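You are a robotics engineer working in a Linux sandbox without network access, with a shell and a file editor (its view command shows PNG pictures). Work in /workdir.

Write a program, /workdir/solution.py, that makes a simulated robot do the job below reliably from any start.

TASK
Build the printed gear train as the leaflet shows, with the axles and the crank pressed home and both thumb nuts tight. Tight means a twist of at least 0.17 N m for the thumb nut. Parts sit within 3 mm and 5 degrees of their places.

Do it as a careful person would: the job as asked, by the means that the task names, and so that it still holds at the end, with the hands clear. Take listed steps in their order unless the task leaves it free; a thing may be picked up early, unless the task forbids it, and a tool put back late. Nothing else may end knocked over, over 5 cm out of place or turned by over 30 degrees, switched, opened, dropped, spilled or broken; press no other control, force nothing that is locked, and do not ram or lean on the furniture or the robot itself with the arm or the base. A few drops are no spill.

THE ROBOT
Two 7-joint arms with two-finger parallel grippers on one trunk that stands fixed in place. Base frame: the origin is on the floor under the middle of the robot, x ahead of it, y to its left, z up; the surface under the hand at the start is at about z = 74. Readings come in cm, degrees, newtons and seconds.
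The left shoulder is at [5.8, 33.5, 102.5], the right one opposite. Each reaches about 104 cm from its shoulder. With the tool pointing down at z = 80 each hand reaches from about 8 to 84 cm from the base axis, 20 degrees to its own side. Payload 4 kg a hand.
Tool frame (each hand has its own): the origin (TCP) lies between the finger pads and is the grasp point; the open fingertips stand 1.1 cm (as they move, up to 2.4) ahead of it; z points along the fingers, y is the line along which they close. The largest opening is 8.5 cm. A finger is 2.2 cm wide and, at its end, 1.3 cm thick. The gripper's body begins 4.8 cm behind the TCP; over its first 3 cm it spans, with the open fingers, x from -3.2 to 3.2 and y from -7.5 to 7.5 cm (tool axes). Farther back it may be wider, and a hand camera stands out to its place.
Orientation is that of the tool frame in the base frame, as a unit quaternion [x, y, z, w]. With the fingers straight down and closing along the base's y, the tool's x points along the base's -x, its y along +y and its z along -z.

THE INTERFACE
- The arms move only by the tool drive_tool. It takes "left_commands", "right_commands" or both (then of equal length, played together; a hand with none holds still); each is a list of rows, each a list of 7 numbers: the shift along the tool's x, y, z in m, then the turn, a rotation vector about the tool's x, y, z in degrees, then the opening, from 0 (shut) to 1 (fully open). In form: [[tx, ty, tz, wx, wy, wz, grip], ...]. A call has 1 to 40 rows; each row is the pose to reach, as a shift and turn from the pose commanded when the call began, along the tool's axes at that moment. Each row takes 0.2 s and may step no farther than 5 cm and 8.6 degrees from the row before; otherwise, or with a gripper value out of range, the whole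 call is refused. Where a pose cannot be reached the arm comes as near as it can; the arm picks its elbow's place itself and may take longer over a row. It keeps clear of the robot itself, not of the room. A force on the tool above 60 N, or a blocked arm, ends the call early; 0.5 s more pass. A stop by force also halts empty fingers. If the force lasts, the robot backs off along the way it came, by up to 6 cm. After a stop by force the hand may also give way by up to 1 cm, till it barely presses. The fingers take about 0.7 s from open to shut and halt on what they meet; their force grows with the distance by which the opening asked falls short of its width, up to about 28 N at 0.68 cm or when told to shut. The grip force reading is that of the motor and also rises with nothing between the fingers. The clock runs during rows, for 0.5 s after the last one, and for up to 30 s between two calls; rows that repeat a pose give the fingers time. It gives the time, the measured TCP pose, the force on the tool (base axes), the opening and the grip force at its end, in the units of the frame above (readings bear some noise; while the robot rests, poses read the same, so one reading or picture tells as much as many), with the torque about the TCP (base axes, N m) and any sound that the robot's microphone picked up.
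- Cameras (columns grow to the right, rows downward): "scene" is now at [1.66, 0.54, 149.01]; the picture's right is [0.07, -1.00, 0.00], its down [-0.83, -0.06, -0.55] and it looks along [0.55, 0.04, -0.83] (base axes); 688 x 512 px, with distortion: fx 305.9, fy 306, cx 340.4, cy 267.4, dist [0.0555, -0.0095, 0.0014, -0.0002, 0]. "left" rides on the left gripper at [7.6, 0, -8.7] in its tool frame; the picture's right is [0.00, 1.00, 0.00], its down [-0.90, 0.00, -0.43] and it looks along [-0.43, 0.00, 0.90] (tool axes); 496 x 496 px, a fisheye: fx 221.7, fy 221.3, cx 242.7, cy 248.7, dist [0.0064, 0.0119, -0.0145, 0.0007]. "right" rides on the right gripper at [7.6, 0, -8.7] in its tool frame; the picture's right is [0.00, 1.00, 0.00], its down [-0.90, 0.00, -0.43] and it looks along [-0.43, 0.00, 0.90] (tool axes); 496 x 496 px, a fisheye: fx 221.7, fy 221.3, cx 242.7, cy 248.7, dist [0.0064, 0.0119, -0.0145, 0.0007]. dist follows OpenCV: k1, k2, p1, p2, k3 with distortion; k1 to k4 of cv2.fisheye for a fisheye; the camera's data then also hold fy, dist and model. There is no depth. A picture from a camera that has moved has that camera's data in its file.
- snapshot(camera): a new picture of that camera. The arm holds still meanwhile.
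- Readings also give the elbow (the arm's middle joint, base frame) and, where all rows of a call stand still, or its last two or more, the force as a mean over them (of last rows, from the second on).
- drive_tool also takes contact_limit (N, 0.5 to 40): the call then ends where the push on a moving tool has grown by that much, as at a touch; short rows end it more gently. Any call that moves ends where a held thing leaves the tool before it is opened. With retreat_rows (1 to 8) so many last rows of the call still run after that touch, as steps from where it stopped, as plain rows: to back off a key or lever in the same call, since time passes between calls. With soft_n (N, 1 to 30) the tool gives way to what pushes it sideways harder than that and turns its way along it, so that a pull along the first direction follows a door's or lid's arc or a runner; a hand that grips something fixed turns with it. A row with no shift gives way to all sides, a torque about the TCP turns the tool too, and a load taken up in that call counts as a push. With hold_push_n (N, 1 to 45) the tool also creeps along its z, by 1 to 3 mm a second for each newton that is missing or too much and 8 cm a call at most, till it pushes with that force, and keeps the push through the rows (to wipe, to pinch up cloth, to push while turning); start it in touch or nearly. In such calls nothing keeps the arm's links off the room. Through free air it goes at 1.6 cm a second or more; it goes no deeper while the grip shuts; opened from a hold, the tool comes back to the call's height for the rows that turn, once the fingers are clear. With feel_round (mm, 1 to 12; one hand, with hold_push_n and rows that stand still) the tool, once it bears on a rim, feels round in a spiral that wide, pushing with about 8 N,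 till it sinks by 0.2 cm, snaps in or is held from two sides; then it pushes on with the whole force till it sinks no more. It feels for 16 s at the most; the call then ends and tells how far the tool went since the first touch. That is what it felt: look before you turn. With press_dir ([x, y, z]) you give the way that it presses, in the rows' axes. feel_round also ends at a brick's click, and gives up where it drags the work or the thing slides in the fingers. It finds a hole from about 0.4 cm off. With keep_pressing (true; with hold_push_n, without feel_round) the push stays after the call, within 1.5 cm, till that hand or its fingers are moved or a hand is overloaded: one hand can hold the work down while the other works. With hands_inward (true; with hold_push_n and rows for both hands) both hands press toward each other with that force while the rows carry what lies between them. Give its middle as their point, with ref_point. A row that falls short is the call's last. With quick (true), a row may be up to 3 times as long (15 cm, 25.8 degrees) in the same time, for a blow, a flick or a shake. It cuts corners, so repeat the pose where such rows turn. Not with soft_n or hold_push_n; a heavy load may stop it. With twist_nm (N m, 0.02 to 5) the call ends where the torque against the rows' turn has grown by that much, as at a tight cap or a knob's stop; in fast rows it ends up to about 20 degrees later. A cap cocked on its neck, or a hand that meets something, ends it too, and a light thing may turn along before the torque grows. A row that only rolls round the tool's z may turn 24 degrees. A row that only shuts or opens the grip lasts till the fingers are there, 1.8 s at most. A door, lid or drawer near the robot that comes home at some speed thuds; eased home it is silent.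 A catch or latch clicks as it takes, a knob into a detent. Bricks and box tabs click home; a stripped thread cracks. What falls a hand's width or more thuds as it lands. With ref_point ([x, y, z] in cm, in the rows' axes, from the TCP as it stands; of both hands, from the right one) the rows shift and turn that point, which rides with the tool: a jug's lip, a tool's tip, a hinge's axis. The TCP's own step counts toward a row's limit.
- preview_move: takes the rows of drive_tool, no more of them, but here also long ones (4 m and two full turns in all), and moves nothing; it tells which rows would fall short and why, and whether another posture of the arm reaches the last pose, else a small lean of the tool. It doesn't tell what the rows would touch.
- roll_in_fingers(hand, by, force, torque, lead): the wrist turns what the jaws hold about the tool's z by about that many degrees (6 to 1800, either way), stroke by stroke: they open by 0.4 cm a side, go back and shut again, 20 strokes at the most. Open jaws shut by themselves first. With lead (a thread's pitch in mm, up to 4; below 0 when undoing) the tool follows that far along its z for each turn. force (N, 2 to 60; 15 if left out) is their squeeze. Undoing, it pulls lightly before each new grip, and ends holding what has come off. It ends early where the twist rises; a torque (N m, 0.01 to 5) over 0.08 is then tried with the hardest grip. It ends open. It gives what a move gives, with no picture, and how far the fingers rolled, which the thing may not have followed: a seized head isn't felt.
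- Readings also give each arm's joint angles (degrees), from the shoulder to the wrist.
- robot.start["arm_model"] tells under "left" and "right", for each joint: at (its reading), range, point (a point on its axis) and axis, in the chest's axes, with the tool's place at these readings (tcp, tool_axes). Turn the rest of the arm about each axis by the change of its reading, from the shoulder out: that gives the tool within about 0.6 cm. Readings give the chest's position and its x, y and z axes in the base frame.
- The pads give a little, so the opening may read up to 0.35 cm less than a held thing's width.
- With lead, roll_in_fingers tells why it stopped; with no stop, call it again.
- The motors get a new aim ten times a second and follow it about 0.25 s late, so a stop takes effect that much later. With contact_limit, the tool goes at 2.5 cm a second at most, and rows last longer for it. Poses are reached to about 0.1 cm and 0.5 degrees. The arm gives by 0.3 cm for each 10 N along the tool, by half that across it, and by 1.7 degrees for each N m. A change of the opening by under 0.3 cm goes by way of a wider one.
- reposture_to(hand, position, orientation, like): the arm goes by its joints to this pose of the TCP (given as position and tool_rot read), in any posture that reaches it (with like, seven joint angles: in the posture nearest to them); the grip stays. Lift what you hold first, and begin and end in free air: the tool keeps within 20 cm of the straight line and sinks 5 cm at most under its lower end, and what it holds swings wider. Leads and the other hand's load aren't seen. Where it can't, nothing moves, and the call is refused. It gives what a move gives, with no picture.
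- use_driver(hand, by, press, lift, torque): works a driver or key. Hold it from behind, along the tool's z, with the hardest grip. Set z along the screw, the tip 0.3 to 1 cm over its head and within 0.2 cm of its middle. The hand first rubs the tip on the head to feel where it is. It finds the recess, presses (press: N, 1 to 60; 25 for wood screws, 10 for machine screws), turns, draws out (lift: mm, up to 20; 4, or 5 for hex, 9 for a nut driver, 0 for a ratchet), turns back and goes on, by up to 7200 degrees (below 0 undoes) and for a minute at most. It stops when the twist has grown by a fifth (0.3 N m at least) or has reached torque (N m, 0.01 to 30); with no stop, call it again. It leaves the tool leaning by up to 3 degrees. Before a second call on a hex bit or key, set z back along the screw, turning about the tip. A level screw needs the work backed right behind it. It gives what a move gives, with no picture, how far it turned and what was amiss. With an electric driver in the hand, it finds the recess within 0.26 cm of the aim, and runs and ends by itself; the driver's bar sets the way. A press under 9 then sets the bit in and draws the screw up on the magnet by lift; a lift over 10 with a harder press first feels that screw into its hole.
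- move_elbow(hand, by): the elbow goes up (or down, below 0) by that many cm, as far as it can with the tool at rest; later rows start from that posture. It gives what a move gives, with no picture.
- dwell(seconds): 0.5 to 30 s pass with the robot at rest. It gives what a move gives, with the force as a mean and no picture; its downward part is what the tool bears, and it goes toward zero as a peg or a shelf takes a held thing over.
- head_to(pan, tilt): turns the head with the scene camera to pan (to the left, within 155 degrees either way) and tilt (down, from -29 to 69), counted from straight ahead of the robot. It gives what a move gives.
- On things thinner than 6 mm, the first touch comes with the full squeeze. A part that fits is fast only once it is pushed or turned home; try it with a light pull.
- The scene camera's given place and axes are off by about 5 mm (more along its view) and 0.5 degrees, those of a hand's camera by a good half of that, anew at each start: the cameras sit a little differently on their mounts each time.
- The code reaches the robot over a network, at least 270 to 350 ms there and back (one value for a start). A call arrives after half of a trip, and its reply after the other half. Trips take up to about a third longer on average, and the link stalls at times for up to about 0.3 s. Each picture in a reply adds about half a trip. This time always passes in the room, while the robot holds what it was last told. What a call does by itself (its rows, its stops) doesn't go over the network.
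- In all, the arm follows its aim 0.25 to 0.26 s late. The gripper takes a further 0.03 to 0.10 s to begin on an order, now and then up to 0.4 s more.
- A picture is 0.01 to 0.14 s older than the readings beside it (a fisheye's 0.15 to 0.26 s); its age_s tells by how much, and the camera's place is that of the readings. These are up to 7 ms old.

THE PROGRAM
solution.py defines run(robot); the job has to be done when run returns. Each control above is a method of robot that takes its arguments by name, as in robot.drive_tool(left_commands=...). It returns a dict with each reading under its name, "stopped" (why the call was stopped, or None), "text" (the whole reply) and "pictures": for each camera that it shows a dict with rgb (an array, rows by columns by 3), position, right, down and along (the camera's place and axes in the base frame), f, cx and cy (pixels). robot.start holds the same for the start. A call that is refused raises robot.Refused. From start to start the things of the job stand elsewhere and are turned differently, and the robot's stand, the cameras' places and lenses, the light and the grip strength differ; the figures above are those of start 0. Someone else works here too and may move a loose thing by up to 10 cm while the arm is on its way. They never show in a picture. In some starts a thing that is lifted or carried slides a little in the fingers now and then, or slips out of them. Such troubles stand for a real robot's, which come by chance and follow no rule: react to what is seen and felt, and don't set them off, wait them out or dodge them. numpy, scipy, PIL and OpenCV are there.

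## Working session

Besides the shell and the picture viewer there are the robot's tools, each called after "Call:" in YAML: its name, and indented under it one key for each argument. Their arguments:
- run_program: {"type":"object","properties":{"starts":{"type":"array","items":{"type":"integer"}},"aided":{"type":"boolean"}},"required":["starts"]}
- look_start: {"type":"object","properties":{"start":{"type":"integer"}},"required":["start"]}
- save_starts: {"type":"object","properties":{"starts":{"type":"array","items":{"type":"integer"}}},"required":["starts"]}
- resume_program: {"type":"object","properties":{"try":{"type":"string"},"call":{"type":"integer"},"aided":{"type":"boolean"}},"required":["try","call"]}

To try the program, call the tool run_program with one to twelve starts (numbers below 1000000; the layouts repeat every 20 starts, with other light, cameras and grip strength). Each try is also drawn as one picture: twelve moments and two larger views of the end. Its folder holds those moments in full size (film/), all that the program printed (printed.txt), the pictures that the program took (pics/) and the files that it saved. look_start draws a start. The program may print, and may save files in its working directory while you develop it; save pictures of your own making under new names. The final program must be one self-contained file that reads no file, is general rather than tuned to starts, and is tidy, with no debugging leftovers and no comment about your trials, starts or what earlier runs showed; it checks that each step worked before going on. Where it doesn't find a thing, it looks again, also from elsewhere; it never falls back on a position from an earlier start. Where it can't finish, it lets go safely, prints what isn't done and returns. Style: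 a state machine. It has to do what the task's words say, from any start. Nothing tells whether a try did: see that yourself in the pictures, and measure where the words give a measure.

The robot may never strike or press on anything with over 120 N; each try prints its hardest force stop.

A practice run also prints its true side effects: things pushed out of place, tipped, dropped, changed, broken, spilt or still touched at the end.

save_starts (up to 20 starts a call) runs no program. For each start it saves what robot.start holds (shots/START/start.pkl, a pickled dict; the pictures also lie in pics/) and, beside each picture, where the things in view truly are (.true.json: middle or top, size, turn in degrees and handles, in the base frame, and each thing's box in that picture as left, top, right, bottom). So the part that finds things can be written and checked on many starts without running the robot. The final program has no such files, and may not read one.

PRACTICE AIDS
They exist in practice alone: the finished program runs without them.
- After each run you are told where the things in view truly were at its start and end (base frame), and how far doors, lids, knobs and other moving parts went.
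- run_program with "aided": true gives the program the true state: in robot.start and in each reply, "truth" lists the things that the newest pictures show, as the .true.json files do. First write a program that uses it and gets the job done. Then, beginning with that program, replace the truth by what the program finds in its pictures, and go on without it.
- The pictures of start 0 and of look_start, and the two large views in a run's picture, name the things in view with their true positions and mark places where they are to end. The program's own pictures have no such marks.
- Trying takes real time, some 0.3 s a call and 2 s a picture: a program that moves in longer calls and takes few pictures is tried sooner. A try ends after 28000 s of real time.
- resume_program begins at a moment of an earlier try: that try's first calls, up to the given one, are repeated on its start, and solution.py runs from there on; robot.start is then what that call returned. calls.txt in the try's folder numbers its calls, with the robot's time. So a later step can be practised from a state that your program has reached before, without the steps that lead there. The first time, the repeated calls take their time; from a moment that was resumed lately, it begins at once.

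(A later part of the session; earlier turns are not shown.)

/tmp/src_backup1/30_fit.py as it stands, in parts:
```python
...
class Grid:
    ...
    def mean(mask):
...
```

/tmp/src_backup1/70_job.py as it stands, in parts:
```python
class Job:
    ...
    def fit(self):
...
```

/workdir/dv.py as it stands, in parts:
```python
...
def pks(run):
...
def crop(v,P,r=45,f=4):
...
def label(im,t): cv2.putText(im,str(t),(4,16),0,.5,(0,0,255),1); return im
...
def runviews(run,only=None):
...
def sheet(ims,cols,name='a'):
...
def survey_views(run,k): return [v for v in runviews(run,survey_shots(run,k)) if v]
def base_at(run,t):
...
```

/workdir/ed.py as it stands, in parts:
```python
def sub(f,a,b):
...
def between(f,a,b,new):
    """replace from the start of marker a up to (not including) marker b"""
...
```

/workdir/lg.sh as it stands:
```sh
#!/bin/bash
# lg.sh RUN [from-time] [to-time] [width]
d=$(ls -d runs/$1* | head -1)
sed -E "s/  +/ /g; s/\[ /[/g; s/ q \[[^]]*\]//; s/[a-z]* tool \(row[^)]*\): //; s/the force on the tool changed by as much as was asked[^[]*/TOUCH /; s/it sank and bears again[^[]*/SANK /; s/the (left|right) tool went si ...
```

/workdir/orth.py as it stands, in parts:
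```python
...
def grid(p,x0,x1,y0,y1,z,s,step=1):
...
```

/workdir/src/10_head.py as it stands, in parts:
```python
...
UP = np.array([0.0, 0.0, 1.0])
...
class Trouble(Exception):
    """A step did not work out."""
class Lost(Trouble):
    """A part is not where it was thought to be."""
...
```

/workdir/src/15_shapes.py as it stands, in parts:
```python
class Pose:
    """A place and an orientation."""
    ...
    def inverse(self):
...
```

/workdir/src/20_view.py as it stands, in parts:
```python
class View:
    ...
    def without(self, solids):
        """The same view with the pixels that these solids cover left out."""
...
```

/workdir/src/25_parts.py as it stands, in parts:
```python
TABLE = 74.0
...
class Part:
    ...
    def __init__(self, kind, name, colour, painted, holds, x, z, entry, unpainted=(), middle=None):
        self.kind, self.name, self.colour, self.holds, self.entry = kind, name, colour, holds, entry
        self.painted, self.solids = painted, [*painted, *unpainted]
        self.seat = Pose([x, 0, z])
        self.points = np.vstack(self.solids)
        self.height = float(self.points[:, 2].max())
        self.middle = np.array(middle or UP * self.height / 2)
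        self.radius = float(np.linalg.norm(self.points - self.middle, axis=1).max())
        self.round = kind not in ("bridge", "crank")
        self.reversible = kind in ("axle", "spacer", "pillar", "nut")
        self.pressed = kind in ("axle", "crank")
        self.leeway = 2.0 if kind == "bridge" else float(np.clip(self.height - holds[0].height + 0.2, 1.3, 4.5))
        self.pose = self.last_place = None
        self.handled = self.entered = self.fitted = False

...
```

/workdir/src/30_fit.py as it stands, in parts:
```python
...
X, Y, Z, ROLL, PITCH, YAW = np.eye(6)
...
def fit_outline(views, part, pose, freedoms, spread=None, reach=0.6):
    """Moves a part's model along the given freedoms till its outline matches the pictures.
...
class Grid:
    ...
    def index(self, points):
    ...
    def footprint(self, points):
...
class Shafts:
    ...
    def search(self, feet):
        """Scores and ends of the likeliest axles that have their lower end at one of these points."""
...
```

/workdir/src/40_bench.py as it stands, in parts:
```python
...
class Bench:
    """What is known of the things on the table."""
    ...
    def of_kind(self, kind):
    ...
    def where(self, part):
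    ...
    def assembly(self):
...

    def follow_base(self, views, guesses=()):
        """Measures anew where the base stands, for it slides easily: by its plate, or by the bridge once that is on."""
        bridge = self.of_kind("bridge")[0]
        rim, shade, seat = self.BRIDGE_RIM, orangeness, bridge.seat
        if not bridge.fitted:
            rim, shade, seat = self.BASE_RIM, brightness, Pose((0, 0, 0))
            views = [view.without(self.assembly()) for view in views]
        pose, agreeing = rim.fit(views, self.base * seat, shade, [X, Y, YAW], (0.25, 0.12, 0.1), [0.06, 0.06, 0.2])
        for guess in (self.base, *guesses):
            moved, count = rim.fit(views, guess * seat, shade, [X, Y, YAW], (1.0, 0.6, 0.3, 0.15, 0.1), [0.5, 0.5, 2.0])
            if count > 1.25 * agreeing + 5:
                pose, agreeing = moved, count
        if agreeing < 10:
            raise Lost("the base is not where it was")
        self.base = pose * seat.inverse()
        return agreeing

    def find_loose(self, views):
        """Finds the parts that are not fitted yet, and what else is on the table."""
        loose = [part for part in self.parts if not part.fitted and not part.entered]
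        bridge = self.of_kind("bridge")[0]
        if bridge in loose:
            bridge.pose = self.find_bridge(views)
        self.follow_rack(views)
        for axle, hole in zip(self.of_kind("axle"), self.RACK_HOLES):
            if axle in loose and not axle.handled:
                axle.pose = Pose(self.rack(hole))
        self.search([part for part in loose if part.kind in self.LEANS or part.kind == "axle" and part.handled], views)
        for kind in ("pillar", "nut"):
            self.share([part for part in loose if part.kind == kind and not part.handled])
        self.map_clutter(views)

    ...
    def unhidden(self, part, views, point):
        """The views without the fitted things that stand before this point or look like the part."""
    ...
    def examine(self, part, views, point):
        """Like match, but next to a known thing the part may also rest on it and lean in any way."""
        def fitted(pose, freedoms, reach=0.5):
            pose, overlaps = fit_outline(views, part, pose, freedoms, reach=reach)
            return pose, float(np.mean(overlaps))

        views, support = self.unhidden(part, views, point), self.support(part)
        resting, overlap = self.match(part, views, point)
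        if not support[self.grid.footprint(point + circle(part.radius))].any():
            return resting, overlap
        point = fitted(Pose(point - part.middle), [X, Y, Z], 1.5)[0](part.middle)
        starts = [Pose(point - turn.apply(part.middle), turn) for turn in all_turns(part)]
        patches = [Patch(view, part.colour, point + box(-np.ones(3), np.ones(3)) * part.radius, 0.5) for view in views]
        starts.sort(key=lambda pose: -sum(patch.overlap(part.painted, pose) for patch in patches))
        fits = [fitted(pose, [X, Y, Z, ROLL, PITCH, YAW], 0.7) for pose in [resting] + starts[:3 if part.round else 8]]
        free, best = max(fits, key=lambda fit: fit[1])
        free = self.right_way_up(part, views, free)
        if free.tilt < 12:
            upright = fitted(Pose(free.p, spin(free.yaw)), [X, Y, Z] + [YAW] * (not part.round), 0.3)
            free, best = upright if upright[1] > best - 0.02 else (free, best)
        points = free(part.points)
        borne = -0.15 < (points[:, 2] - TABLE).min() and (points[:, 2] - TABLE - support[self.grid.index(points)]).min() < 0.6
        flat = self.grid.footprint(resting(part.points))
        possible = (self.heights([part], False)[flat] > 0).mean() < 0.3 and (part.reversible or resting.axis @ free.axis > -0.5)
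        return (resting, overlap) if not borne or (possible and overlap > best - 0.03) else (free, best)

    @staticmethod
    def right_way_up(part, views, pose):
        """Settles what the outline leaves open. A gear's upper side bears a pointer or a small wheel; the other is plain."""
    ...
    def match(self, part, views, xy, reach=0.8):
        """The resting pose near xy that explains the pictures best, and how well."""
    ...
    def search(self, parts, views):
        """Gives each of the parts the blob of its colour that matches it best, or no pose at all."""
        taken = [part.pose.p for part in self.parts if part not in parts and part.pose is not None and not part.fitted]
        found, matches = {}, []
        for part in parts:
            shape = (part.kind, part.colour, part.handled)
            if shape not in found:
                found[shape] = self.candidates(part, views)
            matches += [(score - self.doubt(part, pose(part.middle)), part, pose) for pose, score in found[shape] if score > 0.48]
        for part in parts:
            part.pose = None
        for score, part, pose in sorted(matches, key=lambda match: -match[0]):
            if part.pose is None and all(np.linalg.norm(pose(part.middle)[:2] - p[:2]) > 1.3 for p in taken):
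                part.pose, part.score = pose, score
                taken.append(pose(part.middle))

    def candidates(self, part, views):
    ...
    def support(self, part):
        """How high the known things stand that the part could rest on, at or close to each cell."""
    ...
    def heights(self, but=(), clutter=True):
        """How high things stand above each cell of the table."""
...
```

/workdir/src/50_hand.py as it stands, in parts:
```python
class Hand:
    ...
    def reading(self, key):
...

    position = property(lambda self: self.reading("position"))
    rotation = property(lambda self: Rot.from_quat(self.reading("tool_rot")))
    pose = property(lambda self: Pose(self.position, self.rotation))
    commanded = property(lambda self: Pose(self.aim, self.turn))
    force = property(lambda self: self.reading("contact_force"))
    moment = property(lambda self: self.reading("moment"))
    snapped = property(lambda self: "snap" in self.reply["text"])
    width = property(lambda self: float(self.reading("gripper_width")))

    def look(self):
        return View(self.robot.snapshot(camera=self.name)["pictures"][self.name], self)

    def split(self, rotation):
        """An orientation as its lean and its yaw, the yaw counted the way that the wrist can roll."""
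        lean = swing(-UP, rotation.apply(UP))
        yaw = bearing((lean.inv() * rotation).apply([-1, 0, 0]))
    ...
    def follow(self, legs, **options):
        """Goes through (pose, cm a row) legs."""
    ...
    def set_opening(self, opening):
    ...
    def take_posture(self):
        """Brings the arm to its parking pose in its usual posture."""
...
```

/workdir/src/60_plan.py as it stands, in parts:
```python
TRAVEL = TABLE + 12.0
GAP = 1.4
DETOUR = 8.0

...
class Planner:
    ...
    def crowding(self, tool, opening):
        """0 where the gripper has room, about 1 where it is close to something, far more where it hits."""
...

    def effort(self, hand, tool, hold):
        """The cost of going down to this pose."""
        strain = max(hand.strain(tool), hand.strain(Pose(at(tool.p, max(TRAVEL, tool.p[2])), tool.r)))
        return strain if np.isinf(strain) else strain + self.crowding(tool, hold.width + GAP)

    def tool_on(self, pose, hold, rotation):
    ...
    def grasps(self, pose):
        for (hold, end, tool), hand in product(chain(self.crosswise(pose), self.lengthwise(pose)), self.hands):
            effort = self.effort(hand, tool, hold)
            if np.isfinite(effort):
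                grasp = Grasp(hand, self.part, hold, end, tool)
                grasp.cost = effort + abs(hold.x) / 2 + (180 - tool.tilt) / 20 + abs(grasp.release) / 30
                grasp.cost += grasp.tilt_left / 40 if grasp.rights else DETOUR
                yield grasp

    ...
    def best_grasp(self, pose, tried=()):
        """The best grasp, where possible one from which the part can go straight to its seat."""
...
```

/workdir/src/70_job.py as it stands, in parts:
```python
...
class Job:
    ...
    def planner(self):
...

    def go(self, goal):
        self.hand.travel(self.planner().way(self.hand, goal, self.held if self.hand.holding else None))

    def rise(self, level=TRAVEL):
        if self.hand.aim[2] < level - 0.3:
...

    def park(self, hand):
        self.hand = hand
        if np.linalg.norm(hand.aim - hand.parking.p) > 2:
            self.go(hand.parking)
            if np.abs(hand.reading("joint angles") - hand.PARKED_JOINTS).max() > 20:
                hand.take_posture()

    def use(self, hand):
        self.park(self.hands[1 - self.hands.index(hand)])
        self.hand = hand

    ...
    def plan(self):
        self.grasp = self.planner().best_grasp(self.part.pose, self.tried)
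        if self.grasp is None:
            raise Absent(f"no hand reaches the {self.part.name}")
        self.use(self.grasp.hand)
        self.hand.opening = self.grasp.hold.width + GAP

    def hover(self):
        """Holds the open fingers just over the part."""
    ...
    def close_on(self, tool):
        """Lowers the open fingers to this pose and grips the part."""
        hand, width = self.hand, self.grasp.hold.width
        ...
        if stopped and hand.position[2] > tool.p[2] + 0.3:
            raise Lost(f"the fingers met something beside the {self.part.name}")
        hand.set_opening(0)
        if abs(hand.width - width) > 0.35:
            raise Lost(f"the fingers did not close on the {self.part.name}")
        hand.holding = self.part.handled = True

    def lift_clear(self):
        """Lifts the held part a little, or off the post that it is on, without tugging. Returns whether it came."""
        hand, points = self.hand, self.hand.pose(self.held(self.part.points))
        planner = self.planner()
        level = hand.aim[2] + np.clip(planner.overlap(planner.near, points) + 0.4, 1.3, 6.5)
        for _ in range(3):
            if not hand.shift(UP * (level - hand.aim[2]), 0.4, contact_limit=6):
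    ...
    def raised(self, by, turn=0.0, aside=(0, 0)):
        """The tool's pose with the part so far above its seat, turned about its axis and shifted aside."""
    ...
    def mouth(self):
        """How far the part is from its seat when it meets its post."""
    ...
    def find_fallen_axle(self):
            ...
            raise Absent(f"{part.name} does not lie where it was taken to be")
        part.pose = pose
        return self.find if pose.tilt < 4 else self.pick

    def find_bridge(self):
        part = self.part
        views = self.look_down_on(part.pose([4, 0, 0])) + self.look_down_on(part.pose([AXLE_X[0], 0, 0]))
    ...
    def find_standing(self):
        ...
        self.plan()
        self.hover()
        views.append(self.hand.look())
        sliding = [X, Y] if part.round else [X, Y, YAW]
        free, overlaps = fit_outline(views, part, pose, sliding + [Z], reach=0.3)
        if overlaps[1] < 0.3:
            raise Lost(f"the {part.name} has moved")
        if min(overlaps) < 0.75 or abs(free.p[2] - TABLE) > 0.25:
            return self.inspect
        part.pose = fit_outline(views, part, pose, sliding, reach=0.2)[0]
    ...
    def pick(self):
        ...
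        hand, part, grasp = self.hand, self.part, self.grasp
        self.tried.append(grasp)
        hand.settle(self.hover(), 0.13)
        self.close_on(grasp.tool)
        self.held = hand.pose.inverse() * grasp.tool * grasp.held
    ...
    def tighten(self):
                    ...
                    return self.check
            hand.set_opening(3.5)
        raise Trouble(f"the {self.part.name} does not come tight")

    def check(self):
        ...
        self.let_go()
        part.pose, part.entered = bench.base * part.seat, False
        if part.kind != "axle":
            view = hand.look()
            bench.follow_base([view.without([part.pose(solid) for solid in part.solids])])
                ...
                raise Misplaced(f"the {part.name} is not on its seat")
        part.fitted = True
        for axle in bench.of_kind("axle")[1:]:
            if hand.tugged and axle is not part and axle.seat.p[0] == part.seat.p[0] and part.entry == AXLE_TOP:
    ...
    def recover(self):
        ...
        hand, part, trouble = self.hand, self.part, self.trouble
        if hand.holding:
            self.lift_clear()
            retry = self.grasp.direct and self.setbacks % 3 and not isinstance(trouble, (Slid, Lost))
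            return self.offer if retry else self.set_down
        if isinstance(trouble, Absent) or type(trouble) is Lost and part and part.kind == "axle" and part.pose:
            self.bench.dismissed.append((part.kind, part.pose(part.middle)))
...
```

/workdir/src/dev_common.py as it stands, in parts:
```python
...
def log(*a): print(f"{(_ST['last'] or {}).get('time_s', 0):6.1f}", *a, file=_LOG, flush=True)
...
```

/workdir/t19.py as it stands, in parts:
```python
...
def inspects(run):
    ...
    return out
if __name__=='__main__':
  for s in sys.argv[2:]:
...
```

View /workdir/v/a.png

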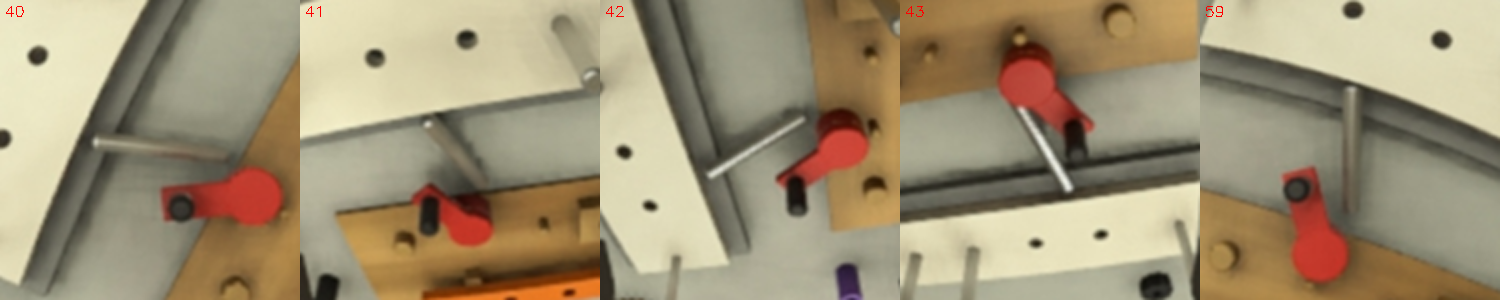

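```bash
cd /workdir; grep -n "TROUBLE\|INJECT" runs/020_start99/log.txt | cut -c1-130 | head -12; t=$(grep "INJECT" runs/020_start99/log.txt | tail -1 | awk '{print $1}'); ./lg.sh 020_start99 $(python3 -c "print($t-12)") $(python3 -c "print($t+8)") 200 | head -24; for s in 93 95 98 92 82; do echo == $s; grep "TROUBLE\|INJECT\|grasp .*False" runs/020_start$s/log.txt | sed -E 's/  +/ /g' | cut -c1-110 | head -34; done
```

```text
152: 212.5 INJECT row 10 of 14
155: 217.5 !! TROUBLE Slipped a part slipped out of the left hand
337: 507.9 INJECT row 20 of 25
340: 515.1 !! TROUBLE Slipped a part slipped out of the left hand
424: 682.2 !! TROUBLE Trouble the blue spacer does not go in
529: 851.2 INJECT row 12 of 19
532: 856.8 !! TROUBLE Slipped a part slipped out of the right hand
936:1638.2 !! TROUBLE Lost the thumb nut 2 has moved
1044:1941.9 INJECT row 12 of 15
1047:1947.5 !! TROUBLE Slipped a part slipped out of the left hand
1101:2046.2 !! TROUBLE Absent the crank is not where it was taken to be
1148:2123.6 !! TROUBLE Lost the crank is nowhere to be seen
1930.2 l 13 [46.67 2.25 86. ] F [0. -0.6 0.7] M [-0.01 -0.01 0.01] w 3.68 
1930.2 snap 160 left find_standing crank
1933.4 l 6 [42.78 -3.56 81.14] F [-1.2 0.1 -0.1] M [-0.02 -0.02 -0.02] w 3.68 
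1933.4 snap 161 left find_standing crank
1933.4 found [42.41 -3.96 75. ] 0.0 -137.3 true None
1933.4 == pick crank
1935.7 l 1 [42.78 -3.54 81.16] F [0.2 -0.4 -0.4] M [0.01 -0.02 0.03] w 3.68 
1938.7 l 11 {cl: 4} [42.8 -3.67 76.68] F [0.6 0.8 0.2] M [-0.01 0. 0.01] w 3.68 
1940.2 l 2 [42.79 -3.64 76.66] F [0. 0.1 0.2] M [0.02 -0.03 0.03] w 2.41 
1941.9 l 4 {cl: 6} [42.75 -3.61 77.98] F [0. -0.1 -0.2] M [0.03 0.03 -0.04] w 2.41 
1941.9 grasp left (2.4, 0.3, 0.0, 16, True) 0 True 0.7
1941.9 == offer crank
1941.9 INJECT row 12 of 15
1945.8 l 15 [51.33 5.98 88.11] F [0.2 -0.2 -0.4] M [0. 0. -0.01] w 3.3 ['heard: thud']
1947.5 l 2 [51.31 5.97 88.12] F [0. -0.3 -0.9] M [0.03 0. 0.02] w 0.01 
1947.5 !! TROUBLE Slipped a part slipped out of the left hand
1947.5 base [52.82 -1.27 74. ] -78.54 true ([52.8, -1.3, 77.9], -79.0) held [-0.02 0. 2.66] [178.46 23.49 0. ] goal [51.34 6.06 83.51]
1947.5 == recover crank
1947.5 == survey crank
== 93
 242.8 INJECT row 7 of 12
 247.2 !! TROUBLE Slipped a part slipped out of the right hand
 394.0 grasp left (0.8, 1.5, 0.0, 90.0, True) 44 False 21.9
 441.5 !! TROUBLE Slipped a part slipped out of the right hand
 585.0 grasp left (5.8, 0.0, 0.0, 90.0, False) 30 False 22.0
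 682.9 grasp left (0.8, 4.0, 0.0, 90.0, False) -74 False 11.6
 759.4 INJECT row 5 of 14
 763.5 !! TROUBLE Slipped a part slipped out of the right hand
1080.7 INJECT row 11 of 25
1086.0 !! TROUBLE Slipped a part slipped out of the right hand
1211.3 !! TROUBLE Lost the fingers did not close on the yellow gear
1211.3 grasp right (5.4, 0.15, 0.0, 90.0, False) 180 False 21.0
1347.6 !! TROUBLE Lost the fingers did not close on the yellow gear
1347.6 grasp left (5.4, 0.15, 0.0, 90.0, False) -180 False 17.5
1483.8 !! TROUBLE Lost the fingers did not close on the yellow gear
1483.8 grasp right (5.4, 0.15, 0.0, 90.0, False) 0 False 9.6
1623.9 grasp right (2.92, 1.0, 0.0, 90.0, True) 0 False 9.2
1882.2 INJECT row 7 of 24
1886.6 !! TROUBLE Slipped a part slipped out of the left hand
2651.7 !! TROUBLE Lost the base is not where it was
== 95
 181.3 INJECT row 5 of 10
 185.2 !! TROUBLE Slipped a part slipped out of the left hand
 484.1 INJECT row 20 of 23
 491.1 !! TROUBLE Slipped a part slipped out of the right hand
 840.8 INJECT row 12 of 20
 846.5 !! TROUBLE Slipped a part slipped out of the left hand
 968.4 !! TROUBLE Lost the fingers did not close on the output gear
 968.4 grasp left (5.4, 0.15, 0.0, 90.0, True) 0 False 11.5
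1095.5 grasp left (5.4, 0.15, 0.0, 90.0, True) -15 False 11.8
1253.8 INJECT row 6 of 15
1258.1 !! TROUBLE Slipped a part slipped out of the left hand
== 98
 177.4 INJECT row 7 of 12
 181.7 !! TROUBLE Slipped a part slipped out of the left hand
 324.6 grasp right (5.8, 0.0, 0.0, 90.0, False) -90 False 17.0
 424.1 grasp right (0.8, 4.0, 0.0, 90.0, False) -74 False 11.5
 680.7 INJECT row 11 of 17
 685.8 !! TROUBLE Slipped a part slipped out of the left hand
 822.1 grasp right (1.41, 2.6, 0.0, 90.0, True) -73 False 20.3
 960.0 INJECT row 11 of 24
 965.3 !! TROUBLE Slipped a part slipped out of the left hand
1094.7 !! TROUBLE Lost the fingers did not close on the green gear
1359.8 grasp right (1.6, 1.5, 0.0, 90.0, True) 15 False 10.6
1365.5 !! TROUBLE Slipped a part slipped out of the right hand
1562.9 grasp left (1.6, 1.5, 0.0, 90.0, True) 44 False 11.9
1680.0 INJECT row 13 of 16
1685.8 !! TROUBLE Slipped a part slipped out of the left hand
2035.9 !! TROUBLE Lost the base is not where it was
2220.1 !! TROUBLE Absent the thumb nut 2 is not where it was
2305.5 !! TROUBLE Absent the thumb nut 2 is not where it was taken to be
2403.0 !! TROUBLE Absent the thumb nut 2 is not where it was taken to be
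2478.1 !! TROUBLE Absent the thumb nut 2 is not where it was
2564.3 !! TROUBLE Absent the thumb nut 2 is not where it was taken to be
2656.5 !! TROUBLE Absent the thumb nut 2 is not where it was taken to be
2734.1 !! TROUBLE Absent the thumb nut 2 is not where it was
2820.2 !! TROUBLE Absent the thumb nut 2 is not where it was taken to be
== 92
 251.7 INJECT row 7 of 13
 256.3 !! TROUBLE Slipped a part slipped out of the right hand
 410.8 !! TROUBLE Lost the fingers did not close on the axle 5
 410.8 grasp right (5.8, 0.0, 0.0, 90.0, False) 90 False 18.9
 561.6 !! TROUBLE Lost the fingers met something beside the axle 5
 561.6 grasp right (0.8, 1.5, 0.0, 90.0, True) -50 False 33.3
 714.4 !! TROUBLE Lost the fingers met something beside the axle 5
 714.4 grasp left (0.8, 1.5, 0.0, 90.0, True) 44 False 33.7
 868.5 !! TROUBLE Lost the fingers met something beside the axle 5
 868.5 grasp right (5.8, 0.0, 0.0, 90.0, False) -90 False 34.3
1017.7 !! TROUBLE Lost the fingers met something beside the axle 5
1017.7 grasp left (0.8, 4.0, 0.0, 90.0, False) 44 False 34.3
1164.9 !! TROUBLE Lost the fingers did not close on the axle 5
1164.9 grasp left (5.8, 0.0, 0.0, 90.0, False) -90 False 23.8
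1325.8 grasp left (0.8, 1.5, 0.0, 90.0, True) 44 False 24.9
1547.8 INJECT row 11 of 22
1553.0 !! TROUBLE Slipped a part slipped out of the left hand
1691.9 grasp left (1.41, 2.6, 0.0, 90.0, True) -75 False 16.7
1848.9 INJECT row 4 of 14
1852.9 !! TROUBLE Slipped a part slipped out of the right hand
2079.9 !! TROUBLE Misplaced the blue gear is not on its seat
2110.8 grasp right (5.4, 0.15, 0.0, 90.0, False) 0 False 8.5
2339.5 INJECT row 4 of 11
2343.6 !! TROUBLE Slipped a part slipped out of the left hand
2672.5 !! TROUBLE Lost the base is not where it was
2821.3 !! TROUBLE Trouble the thumb nut 1 does not go in
2952.5 !! TROUBLE Trouble the thumb nut 1 does not go in
2967.8 !! TROUBLE Trouble the thumb nut 1 does not go in
2993.3 !! TROUBLE Trouble the thumb nut 1 does not go in
3122.1 !! TROUBLE Absent the thumb nut 1 is not where it was taken to be
3240.4 !! TROUBLE Trouble the thumb nut 1 does not go in
== 82
 161.8 INJECT row 4 of 12
 165.6 !! TROUBLE Slipped a part slipped out of the right hand
 479.7 INJECT row 9 of 24
 484.5 !! TROUBLE Slipped a part slipped out of the right hand
 626.4 grasp right (1.6, 0.8, 0.0, 90.0, True) 90 False 16.9
 682.3 grasp right (1.6, 0.8, 0.0, 90.0, True) -74 False 11.3
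 812.2 !! TROUBLE Misplaced the pinion is not on its seat
 919.7 INJECT row 9 of 20
 924.6 !! TROUBLE Slipped a part slipped out of the left hand
1231.3 !! TROUBLE Misplaced the pillar 1 is not on its seat
1381.4 INJECT row 6 of 16
1386.5 !! TROUBLE Slipped a part slipped out of the left hand
1754.7 !! TROUBLE Slipped a part slipped out of the right hand
2108.5 !! TROUBLE Lost the base is not where it was
2234.2 !! TROUBLE Slipped a part slipped out of the left hand
2355.4 !! TROUBLE Lost the base is not where it was
```

```bash
cd /workdir; for a in "93 1190 1212" "93 1325 1348" "93 1465 1484" "95 950 969" "98 1075 1095"; do set -- $a; ./lg.sh 020_start$1 $2 $3 170 | grep -v snap | grep -A8 found | head -9; echo; done; cat > t29.py <<'E'
from t16 import *
from t19 import inspects
ims=[]
for s,t in ((93,1200),(93,1480),(95,960),(98,1090)):
    run=f'020_start{s}'; c=[c for c in inspects(run) if c['t']<t][-1]
    V=[v for v in runviews(run,c['idx']) if v]; 
    ims+=[label(crop(V[k%len(V)],c['pt'],60,2),f"{s} {c['tilt']}") for k in range(5)]
sheet(ims,5)
E
python3 t29.py
```

```text
1198.9 found [51.59 -6.51 74.9 ] 180.0 165.6 true ([51.4, -6.6, 75.7], 18)
1198.9 cpu 2.9
1198.9 == pick yellow gear
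1207.2 r 21 [51.56 -6.54 78.61] F [0.5 0.2 0.1] M [-0.02 0. -0.01] w 6.73 
1209.2 r 6 {cl: 4} [51.6 -6.5 76.71] F [-0.2 -1. 0.2] M [-0.04 -0.01 0.01] w 6.73 
1211.3 r 2 [51.72 -6.35 77.21] F [0.2 0.7 8. ] M [-0.03 0.22 -0.02] w 4.45 
1211.3 !! TROUBLE Lost the fingers did not close on the yellow gear
1211.3 grasp right (5.4, 0.15, 0.0, 90.0, False) 180 False 21.0
1211.3 == recover yellow gear

1328.9 found [51.26 -6.51 74.9 ] 180.0 173.0 true ([51.1, -6.6, 75.7], 18)
1328.9 cpu 4.6
1328.9 == pick yellow gear
1339.2 r 23 [45.99 -46.04 97.99] F [0. 0.6 1.2] M [-0.01 -0.02 0.01] w 8.53 
1344.0 l 19 [51.15 -6.49 78.65] F [0.3 0.7 0.1] M [0.05 -0.03 -0.03] w 6.72 
1346.0 l 6 {cl: 4} [51.29 -6.44 76.79] F [-0.2 -0.5 0.5] M [0.01 0.03 -0.01] w 6.72 
1347.6 l 2 [51.41 -6.55 77.2 ] F [0.2 0.3 7. ] M [0. 0.15 -0.03] w 4.41 
1347.6 !! TROUBLE Lost the fingers did not close on the yellow gear
1347.6 grasp left (5.4, 0.15, 0.0, 90.0, False) -180 False 17.5

1467.9 found [50.7 -6.7 75.69] 22.6 -161.2 true ([50.8, -6.7, 75.7], 18)
1467.9 cpu 3.7
1467.9 == pick yellow gear
1479.0 r 29 [50.18 -6.82 81.31] F [0.8 0.1 -0.4] M [0.02 0.04 0.01] w 6.72 
1481.8 r 10 {cl: 4} [50.31 -6.81 77.49] F [0.7 0.6 -0.8] M [0.01 0.02 -0.02] w 6.72 
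1483.8 r 2 [50.26 -6.64 77.95] F [-1.8 0.9 10.9] M [-0.08 0.13 -0.02] w 2.81 
1483.8 !! TROUBLE Lost the fingers did not close on the yellow gear
1483.8 grasp right (5.4, 0.15, 0.0, 90.0, False) 0 False 9.6
1483.8 == recover yellow gear

 953.9 found [38.41 5.61 75.03] 14.9 -176.8 true ([38.3, 5.6, 75.1], 14)
 953.9 cpu 3.2
 953.9 == pick output gear
 964.0 l 28 [37.94 5.61 79.76] F [0.1 0.3 -0.1] M [0.01 0.02 0. ] w 6.74 
 966.4 l 8 {cl: 4} [37.92 5.72 77.07] F [0.2 -0.3 0.5] M [0.01 0. 0.02] w 6.74 
 968.4 l 2 [37.8 5.63 77.92] F [-1.2 0.4 2. ] M [0.02 -0.01 0.01] w 0.0 stopped in row 2 (left hand): the force on the tool passed its limit at 60 N (the readings are fro
 968.4 !! TROUBLE Lost the fingers did not close on the output gear
 968.4 grasp left (5.4, 0.15, 0.0, 90.0, True) 0 False 11.5
 968.4 == recover output gear

1081.7 found [51.59 17.33 74.9 ] 0.0 0.0 true ([51.6, 17.3, 74.9], 0)
1081.7 == pick green gear
1088.3 l 22 [51.45 18.09 85.95] F [0.5 0. -0.6] M [-0.02 -0.02 0.01] w 4.35 
1091.1 l 10 [51.58 17.36 79.13] F [0.3 -0.1 -0.3] M [0. 0. 0.] w 4.35 
1093.1 l 6 {cl: 4} [51.6 17.26 77.41] F [0. -0.4 0.8] M [0.02 0. 0. ] w 4.35 
1094.7 l 2 [51.6 17.22 77.4 ] F [-0.5 -0.3 0.4] M [-0.01 -0.01 0. ] w 0.01 
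1094.7 !! TROUBLE Lost the fingers did not close on the green gear
1094.7 grasp left (2.92, 1.0, 0.0, 90.0, True) 0 True 0.2
1094.7 == recover green gear
```

View /workdir/v/a.png

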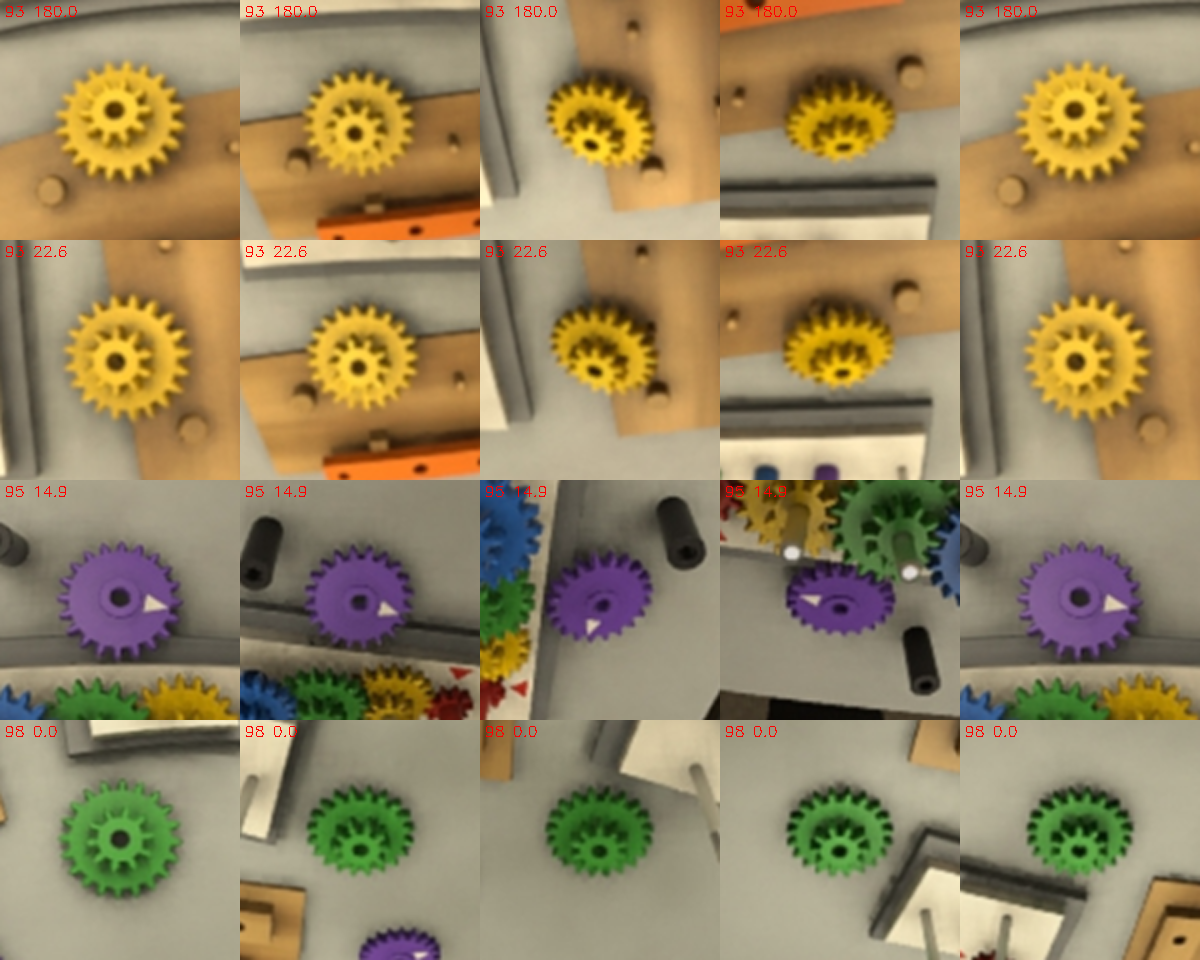

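```bash
cd /workdir; cat > t30.py <<'E'
from t19 import *
import functools
@functools.lru_cache(None)
def first(run):
    B=Bench(); B.base=base_at(run,130); B.find_loose(survey_views(run,0)); return B
def full_bench(run,t,name):
    B=copy.deepcopy(first(run)); B.base=base_at(run,t); k=[p.name for p in B.parts].index(name)
    for j,p in enumerate(B.parts): p.fitted=j<k
    B.parts[k].handled=True
    return B,B.parts[k]
if __name__=='__main__':
  for s,t in ((93,1200),(93,1330),(93,1480)):
    run=f'020_start{s}'; c=[c for c in inspects(run) if c['t']<t][-1]
    V=[v for v in runviews(run,c['idx']) if v]; B,part=full_bench(run,c['t'],c['name'])
    pt=c['pt']; views=B.unhidden(part,V,pt); r,o=B.match(part,views,pt); print('resting',r(part.middle),r.tilt,o, (B.heights([part],False)[B.grid.footprint(r(part.points))]>0).mean())
    pose,ov=B.examine(part,V,pt); print('examine',pose(part.middle),pose.tilt,ov,c['true'])
    point=fit_outline(views,part,Pose(pt-part.middle),[X,Y,Z],reach=1.5)[0](part.middle)
    for st in [r,Pose(point-part.middle)]:
        f,o=fit_outline(views,part,st,[X,Y,Z,ROLL,PITCH,YAW],reach=.7); g=B.right_way_up(part,views,f); pts=g(part.points)
        print('  free',f(part.middle),round(f.tilt),np.mean(o).round(3),'->',round(g.tilt),(pts[:,2]-TABLE).min().round(2),(pts[:,2]-TABLE-B.support(part)[B.grid.index(pts)]).min().round(2))
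E
python3 t30.py
```

```text
resting [51.6  -6.51 74.9 ] 180.0 0.829867445924944 0.6138211382113821
examine [51.6  -6.51 74.9 ] 180.0 0.829867445924944 ([51.4, -6.6, 75.7], 18)
  free [51.74 -6.46 74.83] 156 0.916 -> 24 -0.09 -0.43
  free [51.36 -6.59 75.67] 26 0.919 -> 26 -0.25 -0.95
resting [51.27 -6.52 74.9 ] 180.0 0.8344582733805428 0.5267489711934157
examine [51.27 -6.52 74.9 ] 180.0 0.8344582733805428 ([51.1, -6.6, 75.7], 18)
  free [51.42 -6.48 74.8 ] 156 0.914 -> 24 -0.11 -0.62
  free [51.03 -6.56 75.63] 26 0.919 -> 26 -0.26 -0.59
resting [50.93 -6.62 74.9 ] 180.0 0.8392703915969675 0.45
examine [50.93 -6.62 74.9 ] 180.0 0.8392703915969675 ([50.8, -6.7, 75.7], 18)
  free [51.08 -6.59 74.76] 158 0.924 -> 22 -0.1 -0.17
  free [50.72 -6.69 75.62] 24 0.924 -> 24 -0.22 -0.28
```

```bash
cd /workdir; grep "found\|grasp \|TROUBLE" runs/020_start92/log.txt | sed -E 's/  +/ /g' | awk '$1>250 && $1<1340' | cut -c1-120; cat > t29.py <<'E'
from t16 import *
import re
run='020_start92'
S=pks(run); idx=[i for i,p in enumerate(S) if p['tag'].startswith('find_fallen')]
L=[l for l in open(f'runs/{run}/log.txt') if ' found ' in l and 250<float(l.split()[0])<1340]
ims=[]
for l in (L[0],L[2],L[-1]):
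    t=float(l.split()[0]); pt=np.array(re.search(r'\[([^\]]*)\]',l)[1].split(),float)
    V=[v for v in runviews(run,[i for i in idx if t-40<S[i]['t']<=t]) if v]
    ims+=[label(crop(V[k%len(V)],pt,75,2),t) for k in range(5)]
sheet(ims,5)
E
python3 t29.py
```

```text
 251.7 grasp right (0.8, 1.5, 0.0, 90.0, True) 0 True 0.3
 256.3 !! TROUBLE Slipped a part slipped out of the right hand
 386.1 found [ 48.59 -12.17 74.4 ] 90.0 -0.9 true ([42.5, -9.8, 77.9], 0)
 410.8 !! TROUBLE Lost the fingers did not close on the axle 5
 410.8 grasp right (5.8, 0.0, 0.0, 90.0, False) 90 False 18.9
 537.1 found [ 48.67 -13.63 74.4 ] 90.0 -21.8 true ([42.3, -9.8, 77.9], 0)
 561.6 !! TROUBLE Lost the fingers met something beside the axle 5
 561.6 grasp right (0.8, 1.5, 0.0, 90.0, True) -50 False 33.3
 694.1 found [ 48.62 -13.73 74.4 ] 90.0 -22.1 true ([42.3, -9.8, 77.9], 0)
 714.4 !! TROUBLE Lost the fingers met something beside the axle 5
 714.4 grasp left (0.8, 1.5, 0.0, 90.0, True) 44 False 33.7
 841.6 found [ 48.76 -13.32 74.4 ] 90.0 -23.3 true ([42.3, -9.8, 77.9], 0)
 868.5 !! TROUBLE Lost the fingers met something beside the axle 5
 868.5 grasp right (5.8, 0.0, 0.0, 90.0, False) -90 False 34.3
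 998.8 found [ 48.67 -13.71 74.4 ] 90.0 -21.9 true ([42.3, -9.8, 77.9], 0)
1017.7 !! TROUBLE Lost the fingers met something beside the axle 5
1017.7 grasp left (0.8, 4.0, 0.0, 90.0, False) 44 False 34.3
1140.8 found [ 48.71 -13.48 74.4 ] 90.0 -20.1 true ([42.3, -9.8, 77.9], 0)
1164.9 !! TROUBLE Lost the fingers did not close on the axle 5
1164.9 grasp left (5.8, 0.0, 0.0, 90.0, False) -90 False 23.8
1293.5 found [ 47.75 -15.5 74.4 ] 90.0 -42.7 true ([41.3, -9.9, 77.9], 0)
1325.8 grasp left (0.8, 1.5, 0.0, 90.0, True) 44 False 24.9
```

View /workdir/v/a.png

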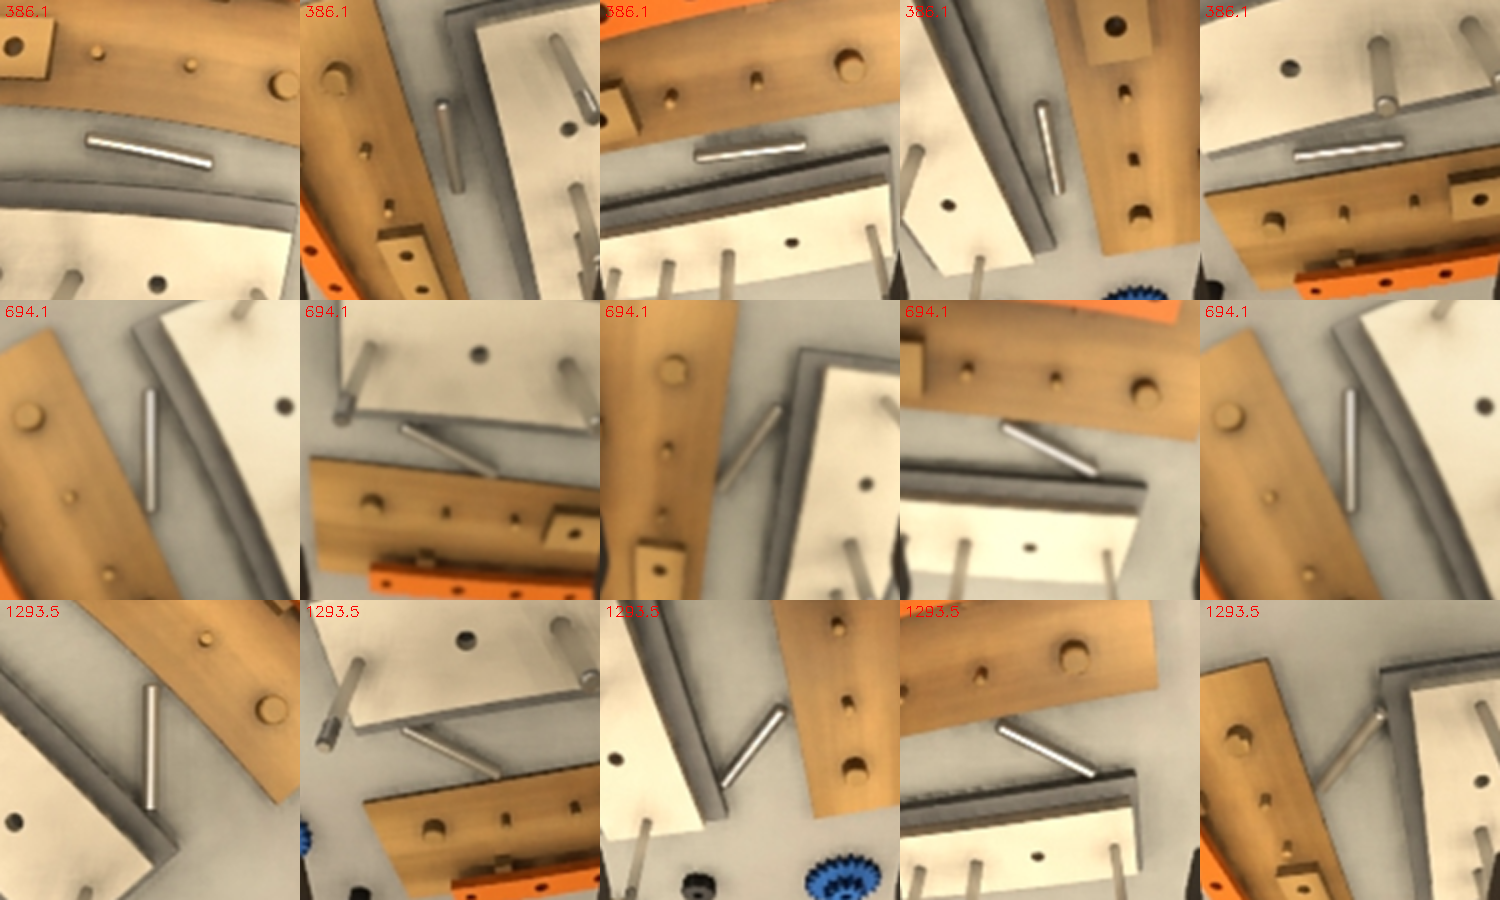

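```bash
cd /workdir; cat ed.py; cat > /tmp/e1.py <<'E'
import sys; sys.path.insert(0,'/workdir')
from ed import *
B,J,PL,H,PA='src/40_bench.py','src/70_job.py','src/60_plan.py','src/50_hand.py','src/25_parts.py'
# base following
between(B,'    def follow_base(','    def find_loose(','''    def follow_base(self, views, guesses=()):
        """Measures anew where the base stands, for it slides easily: by the bridge once that is on, else by its plate."""
        bridge = self.of_kind("bridge")[0]
        marks = [(self.BRIDGE_RIM, orangeness, bridge.seat, [])] * bridge.fitted
        for rim, shade, seat, hiding in marks + [(self.BASE_RIM, brightness, Pose((0, 0, 0)), self.assembly())]:
            showing = [view.without(hiding) for view in views]
            pose, agreeing = rim.fit(showing, self.base * seat, shade, [X, Y, YAW], (0.25, 0.12, 0.1), [0.06, 0.06, 0.2])
            for guess in (self.base, *guesses):
                moved, count = rim.fit(showing, guess * seat, shade, [X, Y, YAW], (1.0, 0.6, 0.3, 0.15, 0.1), [0.5, 0.5, 2.0])
                if count > 1.25 * agreeing + 5:
                    pose, agreeing = moved, count
            if agreeing >= 10:
                self.base = pose * seat.inverse()
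                return
        raise Lost("the base is not where it was")

''')
sub(B,'''        taken = [part.pose.p for part in self.parts if part not in parts and part.pose is not None and not part.fitted]
''','')
sub(B,'''            if part.pose is None and all(np.linalg.norm(pose(part.middle)[:2] - p[:2]) > 1.3 for p in taken):
                part.pose, part.score = pose, score
                taken.append(pose(part.middle))
''','''            taken = [self.where(other)(other.middle) for other in self.parts
                     if other.colour == part.colour and other.pose and not other.fitted]
            if part.pose is None and all(np.linalg.norm((pose(part.middle) - point)[:2]) > 1.3 for point in taken):
                part.pose, part.score = pose, score
''')
sub(B,'''        borne = -0.15 < (points[:, 2] - TABLE).min() and (points[:, 2] - TABLE - support[self.grid.index(points)]).min() < 0.6
''','''        lowest = points[:, 2].min() - TABLE
        borne = lowest > -0.45 and (points[:, 2] - TABLE - support[self.grid.index(points)]).min() < 0.6
''')
sub(B,'''        return (resting, overlap) if not borne or (possible and overlap > best - 0.03) else (free, best)
''','''        if not borne or (possible and overlap > best - 0.03 + 0.1 * min(lowest, 0)):
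            return resting, overlap
        return Pose(free.p - 0.5 * min(lowest, 0) * UP, free.r), best
''')
sub(PA,'''float(np.clip(self.height - holds[0].height + 0.2, 1.3, 4.5))''','''float(np.clip(np.vstack(painted)[:, 2].max() - holds[0].height + 0.2, 1.3, 4.5))''')
sub(PA,'self.handled = self.entered = self.fitted = False','self.handled = self.entered = self.felt_home = self.fitted = False')
# planner
sub(PL,'GAP = 1.4\n','GAP, NARROW_GAP = 1.4, 0.7\n')
sub(PL,'''        return strain if np.isinf(strain) else strain + self.crowding(tool, hold.width + GAP)
''','''        return strain if np.isinf(strain) else strain + self.opening_for(tool, hold)[0]
''')
sub(PL,'''    def effort(self, hand, tool, hold):''','''    def opening_for(self, tool, hold):
        """How crowded the gripper is at this pose, and how wide to open it: less where there is little room."""
        usual = self.crowding(tool, hold.width + GAP), hold.width + GAP
        return min(usual, (3 + self.crowding(tool, hold.width + NARROW_GAP), hold.width + NARROW_GAP)) if usual[0] > 3 else usual

    def effort(self, hand, tool, hold):''')
sub(PL,'grasp.cost = effort + abs(hold.x) / 2 + (180 - tool.tilt) / 20 + abs(grasp.release) / 30','grasp.cost = effort + abs(hold.x) / 2 + (not hold.for_fitting) + (180 - tool.tilt) / 20 + abs(grasp.release) / 30')
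# hand
sub(H,'''    width = property(''','''    flipped = property(lambda self: self.reading("joint angles")[5] < 0)
    width = property(''')
# job
sub(J,'''    def go(self, goal):
''','''    def go(self, goal):
        if self.hand.flipped and not self.hand.holding:
            self.unwind()
''')
between(J,'    def park(','    def use(','''    def unwind(self):
        """Brings the arm back to its usual posture, well above the table."""
        if self.hand.flipped:
            self.hand.beyond_reach.clear()
        with suppress(OutOfReach):
            self.rise(TRAVEL + 11)
        self.hand.take_posture()

    def park(self, hand):
        self.hand = hand
        if np.linalg.norm(hand.aim - hand.parking.p) > 2:
            with suppress(OutOfReach):
                self.go(hand.parking)
            if np.abs(hand.reading("joint angles") - hand.PARKED_JOINTS).max() > 20:
                self.unwind()

''')
sub(J,'''        self.grasp = self.planner().best_grasp(self.part.pose, self.tried)
''','''        planner = self.planner()
        self.grasp = planner.best_grasp(self.part.pose, self.tried)
''')
sub(J,'self.hand.opening = self.grasp.hold.width + GAP','self.hand.opening = planner.opening_for(self.grasp.tool, self.grasp.hold)[1]')
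sub(J,'''        hand.set_opening(0)
        if abs(hand.width - width) > 0.35:
            raise Lost(f"the fingers did not close on the {self.part.name}")
        hand.holding = self.part.handled = True
''','''        hand.set_opening(max(0.0, width - 0.9))
        if abs(hand.width - width) > 0.35:
            raise Lost(f"the fingers did not close on the {self.part.name}")
        hand.opening, hand.holding, self.part.handled = 0.0, True, True
''')
sub(J,'''        part.pose = pose
        if on_post:
            part.entered = part.kind in ("nut", "crank") and offset[2] < self.mouth() - 0.3
            part.fitted = not part.entered and abs(offset[2]) < (0.8 if part.kind == "spacer" else 0.42)
''','''        part.pose, driven = pose, part.kind in ("nut", "crank")
        part.fitted = on_post and abs(offset[2]) < (0.8 if part.kind == "spacer" else 0.42) and (part.felt_home or not driven)
        part.entered = on_post and driven and not part.fitted and offset[2] < self.mouth() - 0.3
''')
sub(J,'''        self.tried.append(grasp)
''','''        self.tried.append(grasp)
        part.felt_home = False
''')
sub(J,'''        self.hover()
        return self.screw if part.kind == "nut" else self.press
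''','''        self.hover()
        if part.kind != "nut":
            return self.press
        part.entered = False
        self.close_on(self.raised(0.2))
        part.entered = True
        return self.screw
''')
sub(J,'''            hand.set_opening(3.5)
        raise Trouble(f"the {self.part.name} does not come tight")''','''            hand.set_opening(3.5)
        raise Trouble(f"the {self.part.name} does not come tight")''')
sub(J,'''        part.pose, part.entered = bench.base * part.seat, False
        if part.kind != "axle":
''','''        part.pose, part.felt_home = bench.base * part.seat, part.entered
        if part.kind == "nut":
            hand.follow([(Pose(hand.aim, self.goal.r), 1.0)])
        if part.kind != "axle":
''')
sub(J,'''        part.fitted = True
        for axle''','''        part.entered, part.fitted = False, True
        for axle''')
sub(J,'''        if hand.holding:
            self.lift_clear()
''','''        if hand.holding:
            self.lift_clear()
            if hand.flipped and isinstance(trouble, OutOfReach):
                self.unwind()
''')
E
python3 /tmp/e1.py; python3 t30.py
```

```text
def sub(f,a,b):
    f='/workdir/src/'+f; s=open(f).read(); assert s.count(a)==1,(f,a,s.count(a)); open(f,'w').write(s.replace(a,b))
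def between(f,a,b,new):
    """replace from the start of marker a up to (not including) marker b"""
    f='/workdir/src/'+f; s=open(f).read(); assert s.count(a)==1,(a,s.count(a)); i=s.index(a); j=s.index(b,i+1) if b else len(s)
    open(f,'w').write(s[:i]+new+s[j:])
resting [51.6  -6.51 74.9 ] 180.0 0.829867445924944 0.6138211382113821
examine [51.6  -6.51 74.9 ] 180.0 0.829867445924944 ([51.4, -6.6, 75.7], 18)
  free [51.74 -6.46 74.83] 156 0.916 -> 24 -0.09 -0.43
  free [51.36 -6.59 75.67] 26 0.919 -> 26 -0.25 -0.95
resting [51.27 -6.52 74.9 ] 180.0 0.8344582733805428 0.5267489711934157
examine [51.27 -6.52 74.9 ] 180.0 0.8344582733805428 ([51.1, -6.6, 75.7], 18)
  free [51.42 -6.48 74.8 ] 156 0.914 -> 24 -0.11 -0.62
  free [51.03 -6.56 75.63] 26 0.919 -> 26 -0.26 -0.59
resting [50.93 -6.62 74.9 ] 180.0 0.8392703915969675 0.45
examine [50.93 -6.62 74.9 ] 180.0 0.8392703915969675 ([50.8, -6.7, 75.7], 18)
  free [51.08 -6.59 74.76] 158 0.924 -> 22 -0.1 -0.17
  free [50.72 -6.69 75.62] 24 0.924 -> 24 -0.22 -0.28Traceback (most recent call last):
  File "/tmp/e1.py", line 5, in <module>
    between(B,'    def follow_base(','    def find_loose(','''    def follow_base(self, views, guesses=()):
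    ~~~~~~~^^^^^^^^^^^^^^^^^^^^^^^^^^^^^^^^^^^^^^^^^^^^^^^^^^^^^^^^^^^^^^^^^^^^^^^^^^^^^^^^^^^^^^^^^^^^^^^^
            """Measures anew where the base stands, for it slides easily: by the bridge once that is on, else by its plate."""
            ^^^^^^^^^^^^^^^^^^^^^^^^^^^^^^^^^^^^^^^^^^^^^^^^^^^^^^^^^^^^^^^^^^^^^^^^^^^^^^^^^^^^^^^^^^^^^^^^^^^^^^^^^^^^^^^^^^
    ...<13 lines>...
    
    
    ''')
    ^^^^
  File "/workdir/ed.py", line 5, in between
    f='/workdir/src/'+f; s=open(f).read(); assert s.count(a)==1,(a,s.count(a)); i=s.index(a); j=s.index(b,i+1) if b else len(s)
                           ~~~~^^^
FileNotFoundError: [Errno 2] No such file or directory: '/workdir/src/src/40_bench.py'
```

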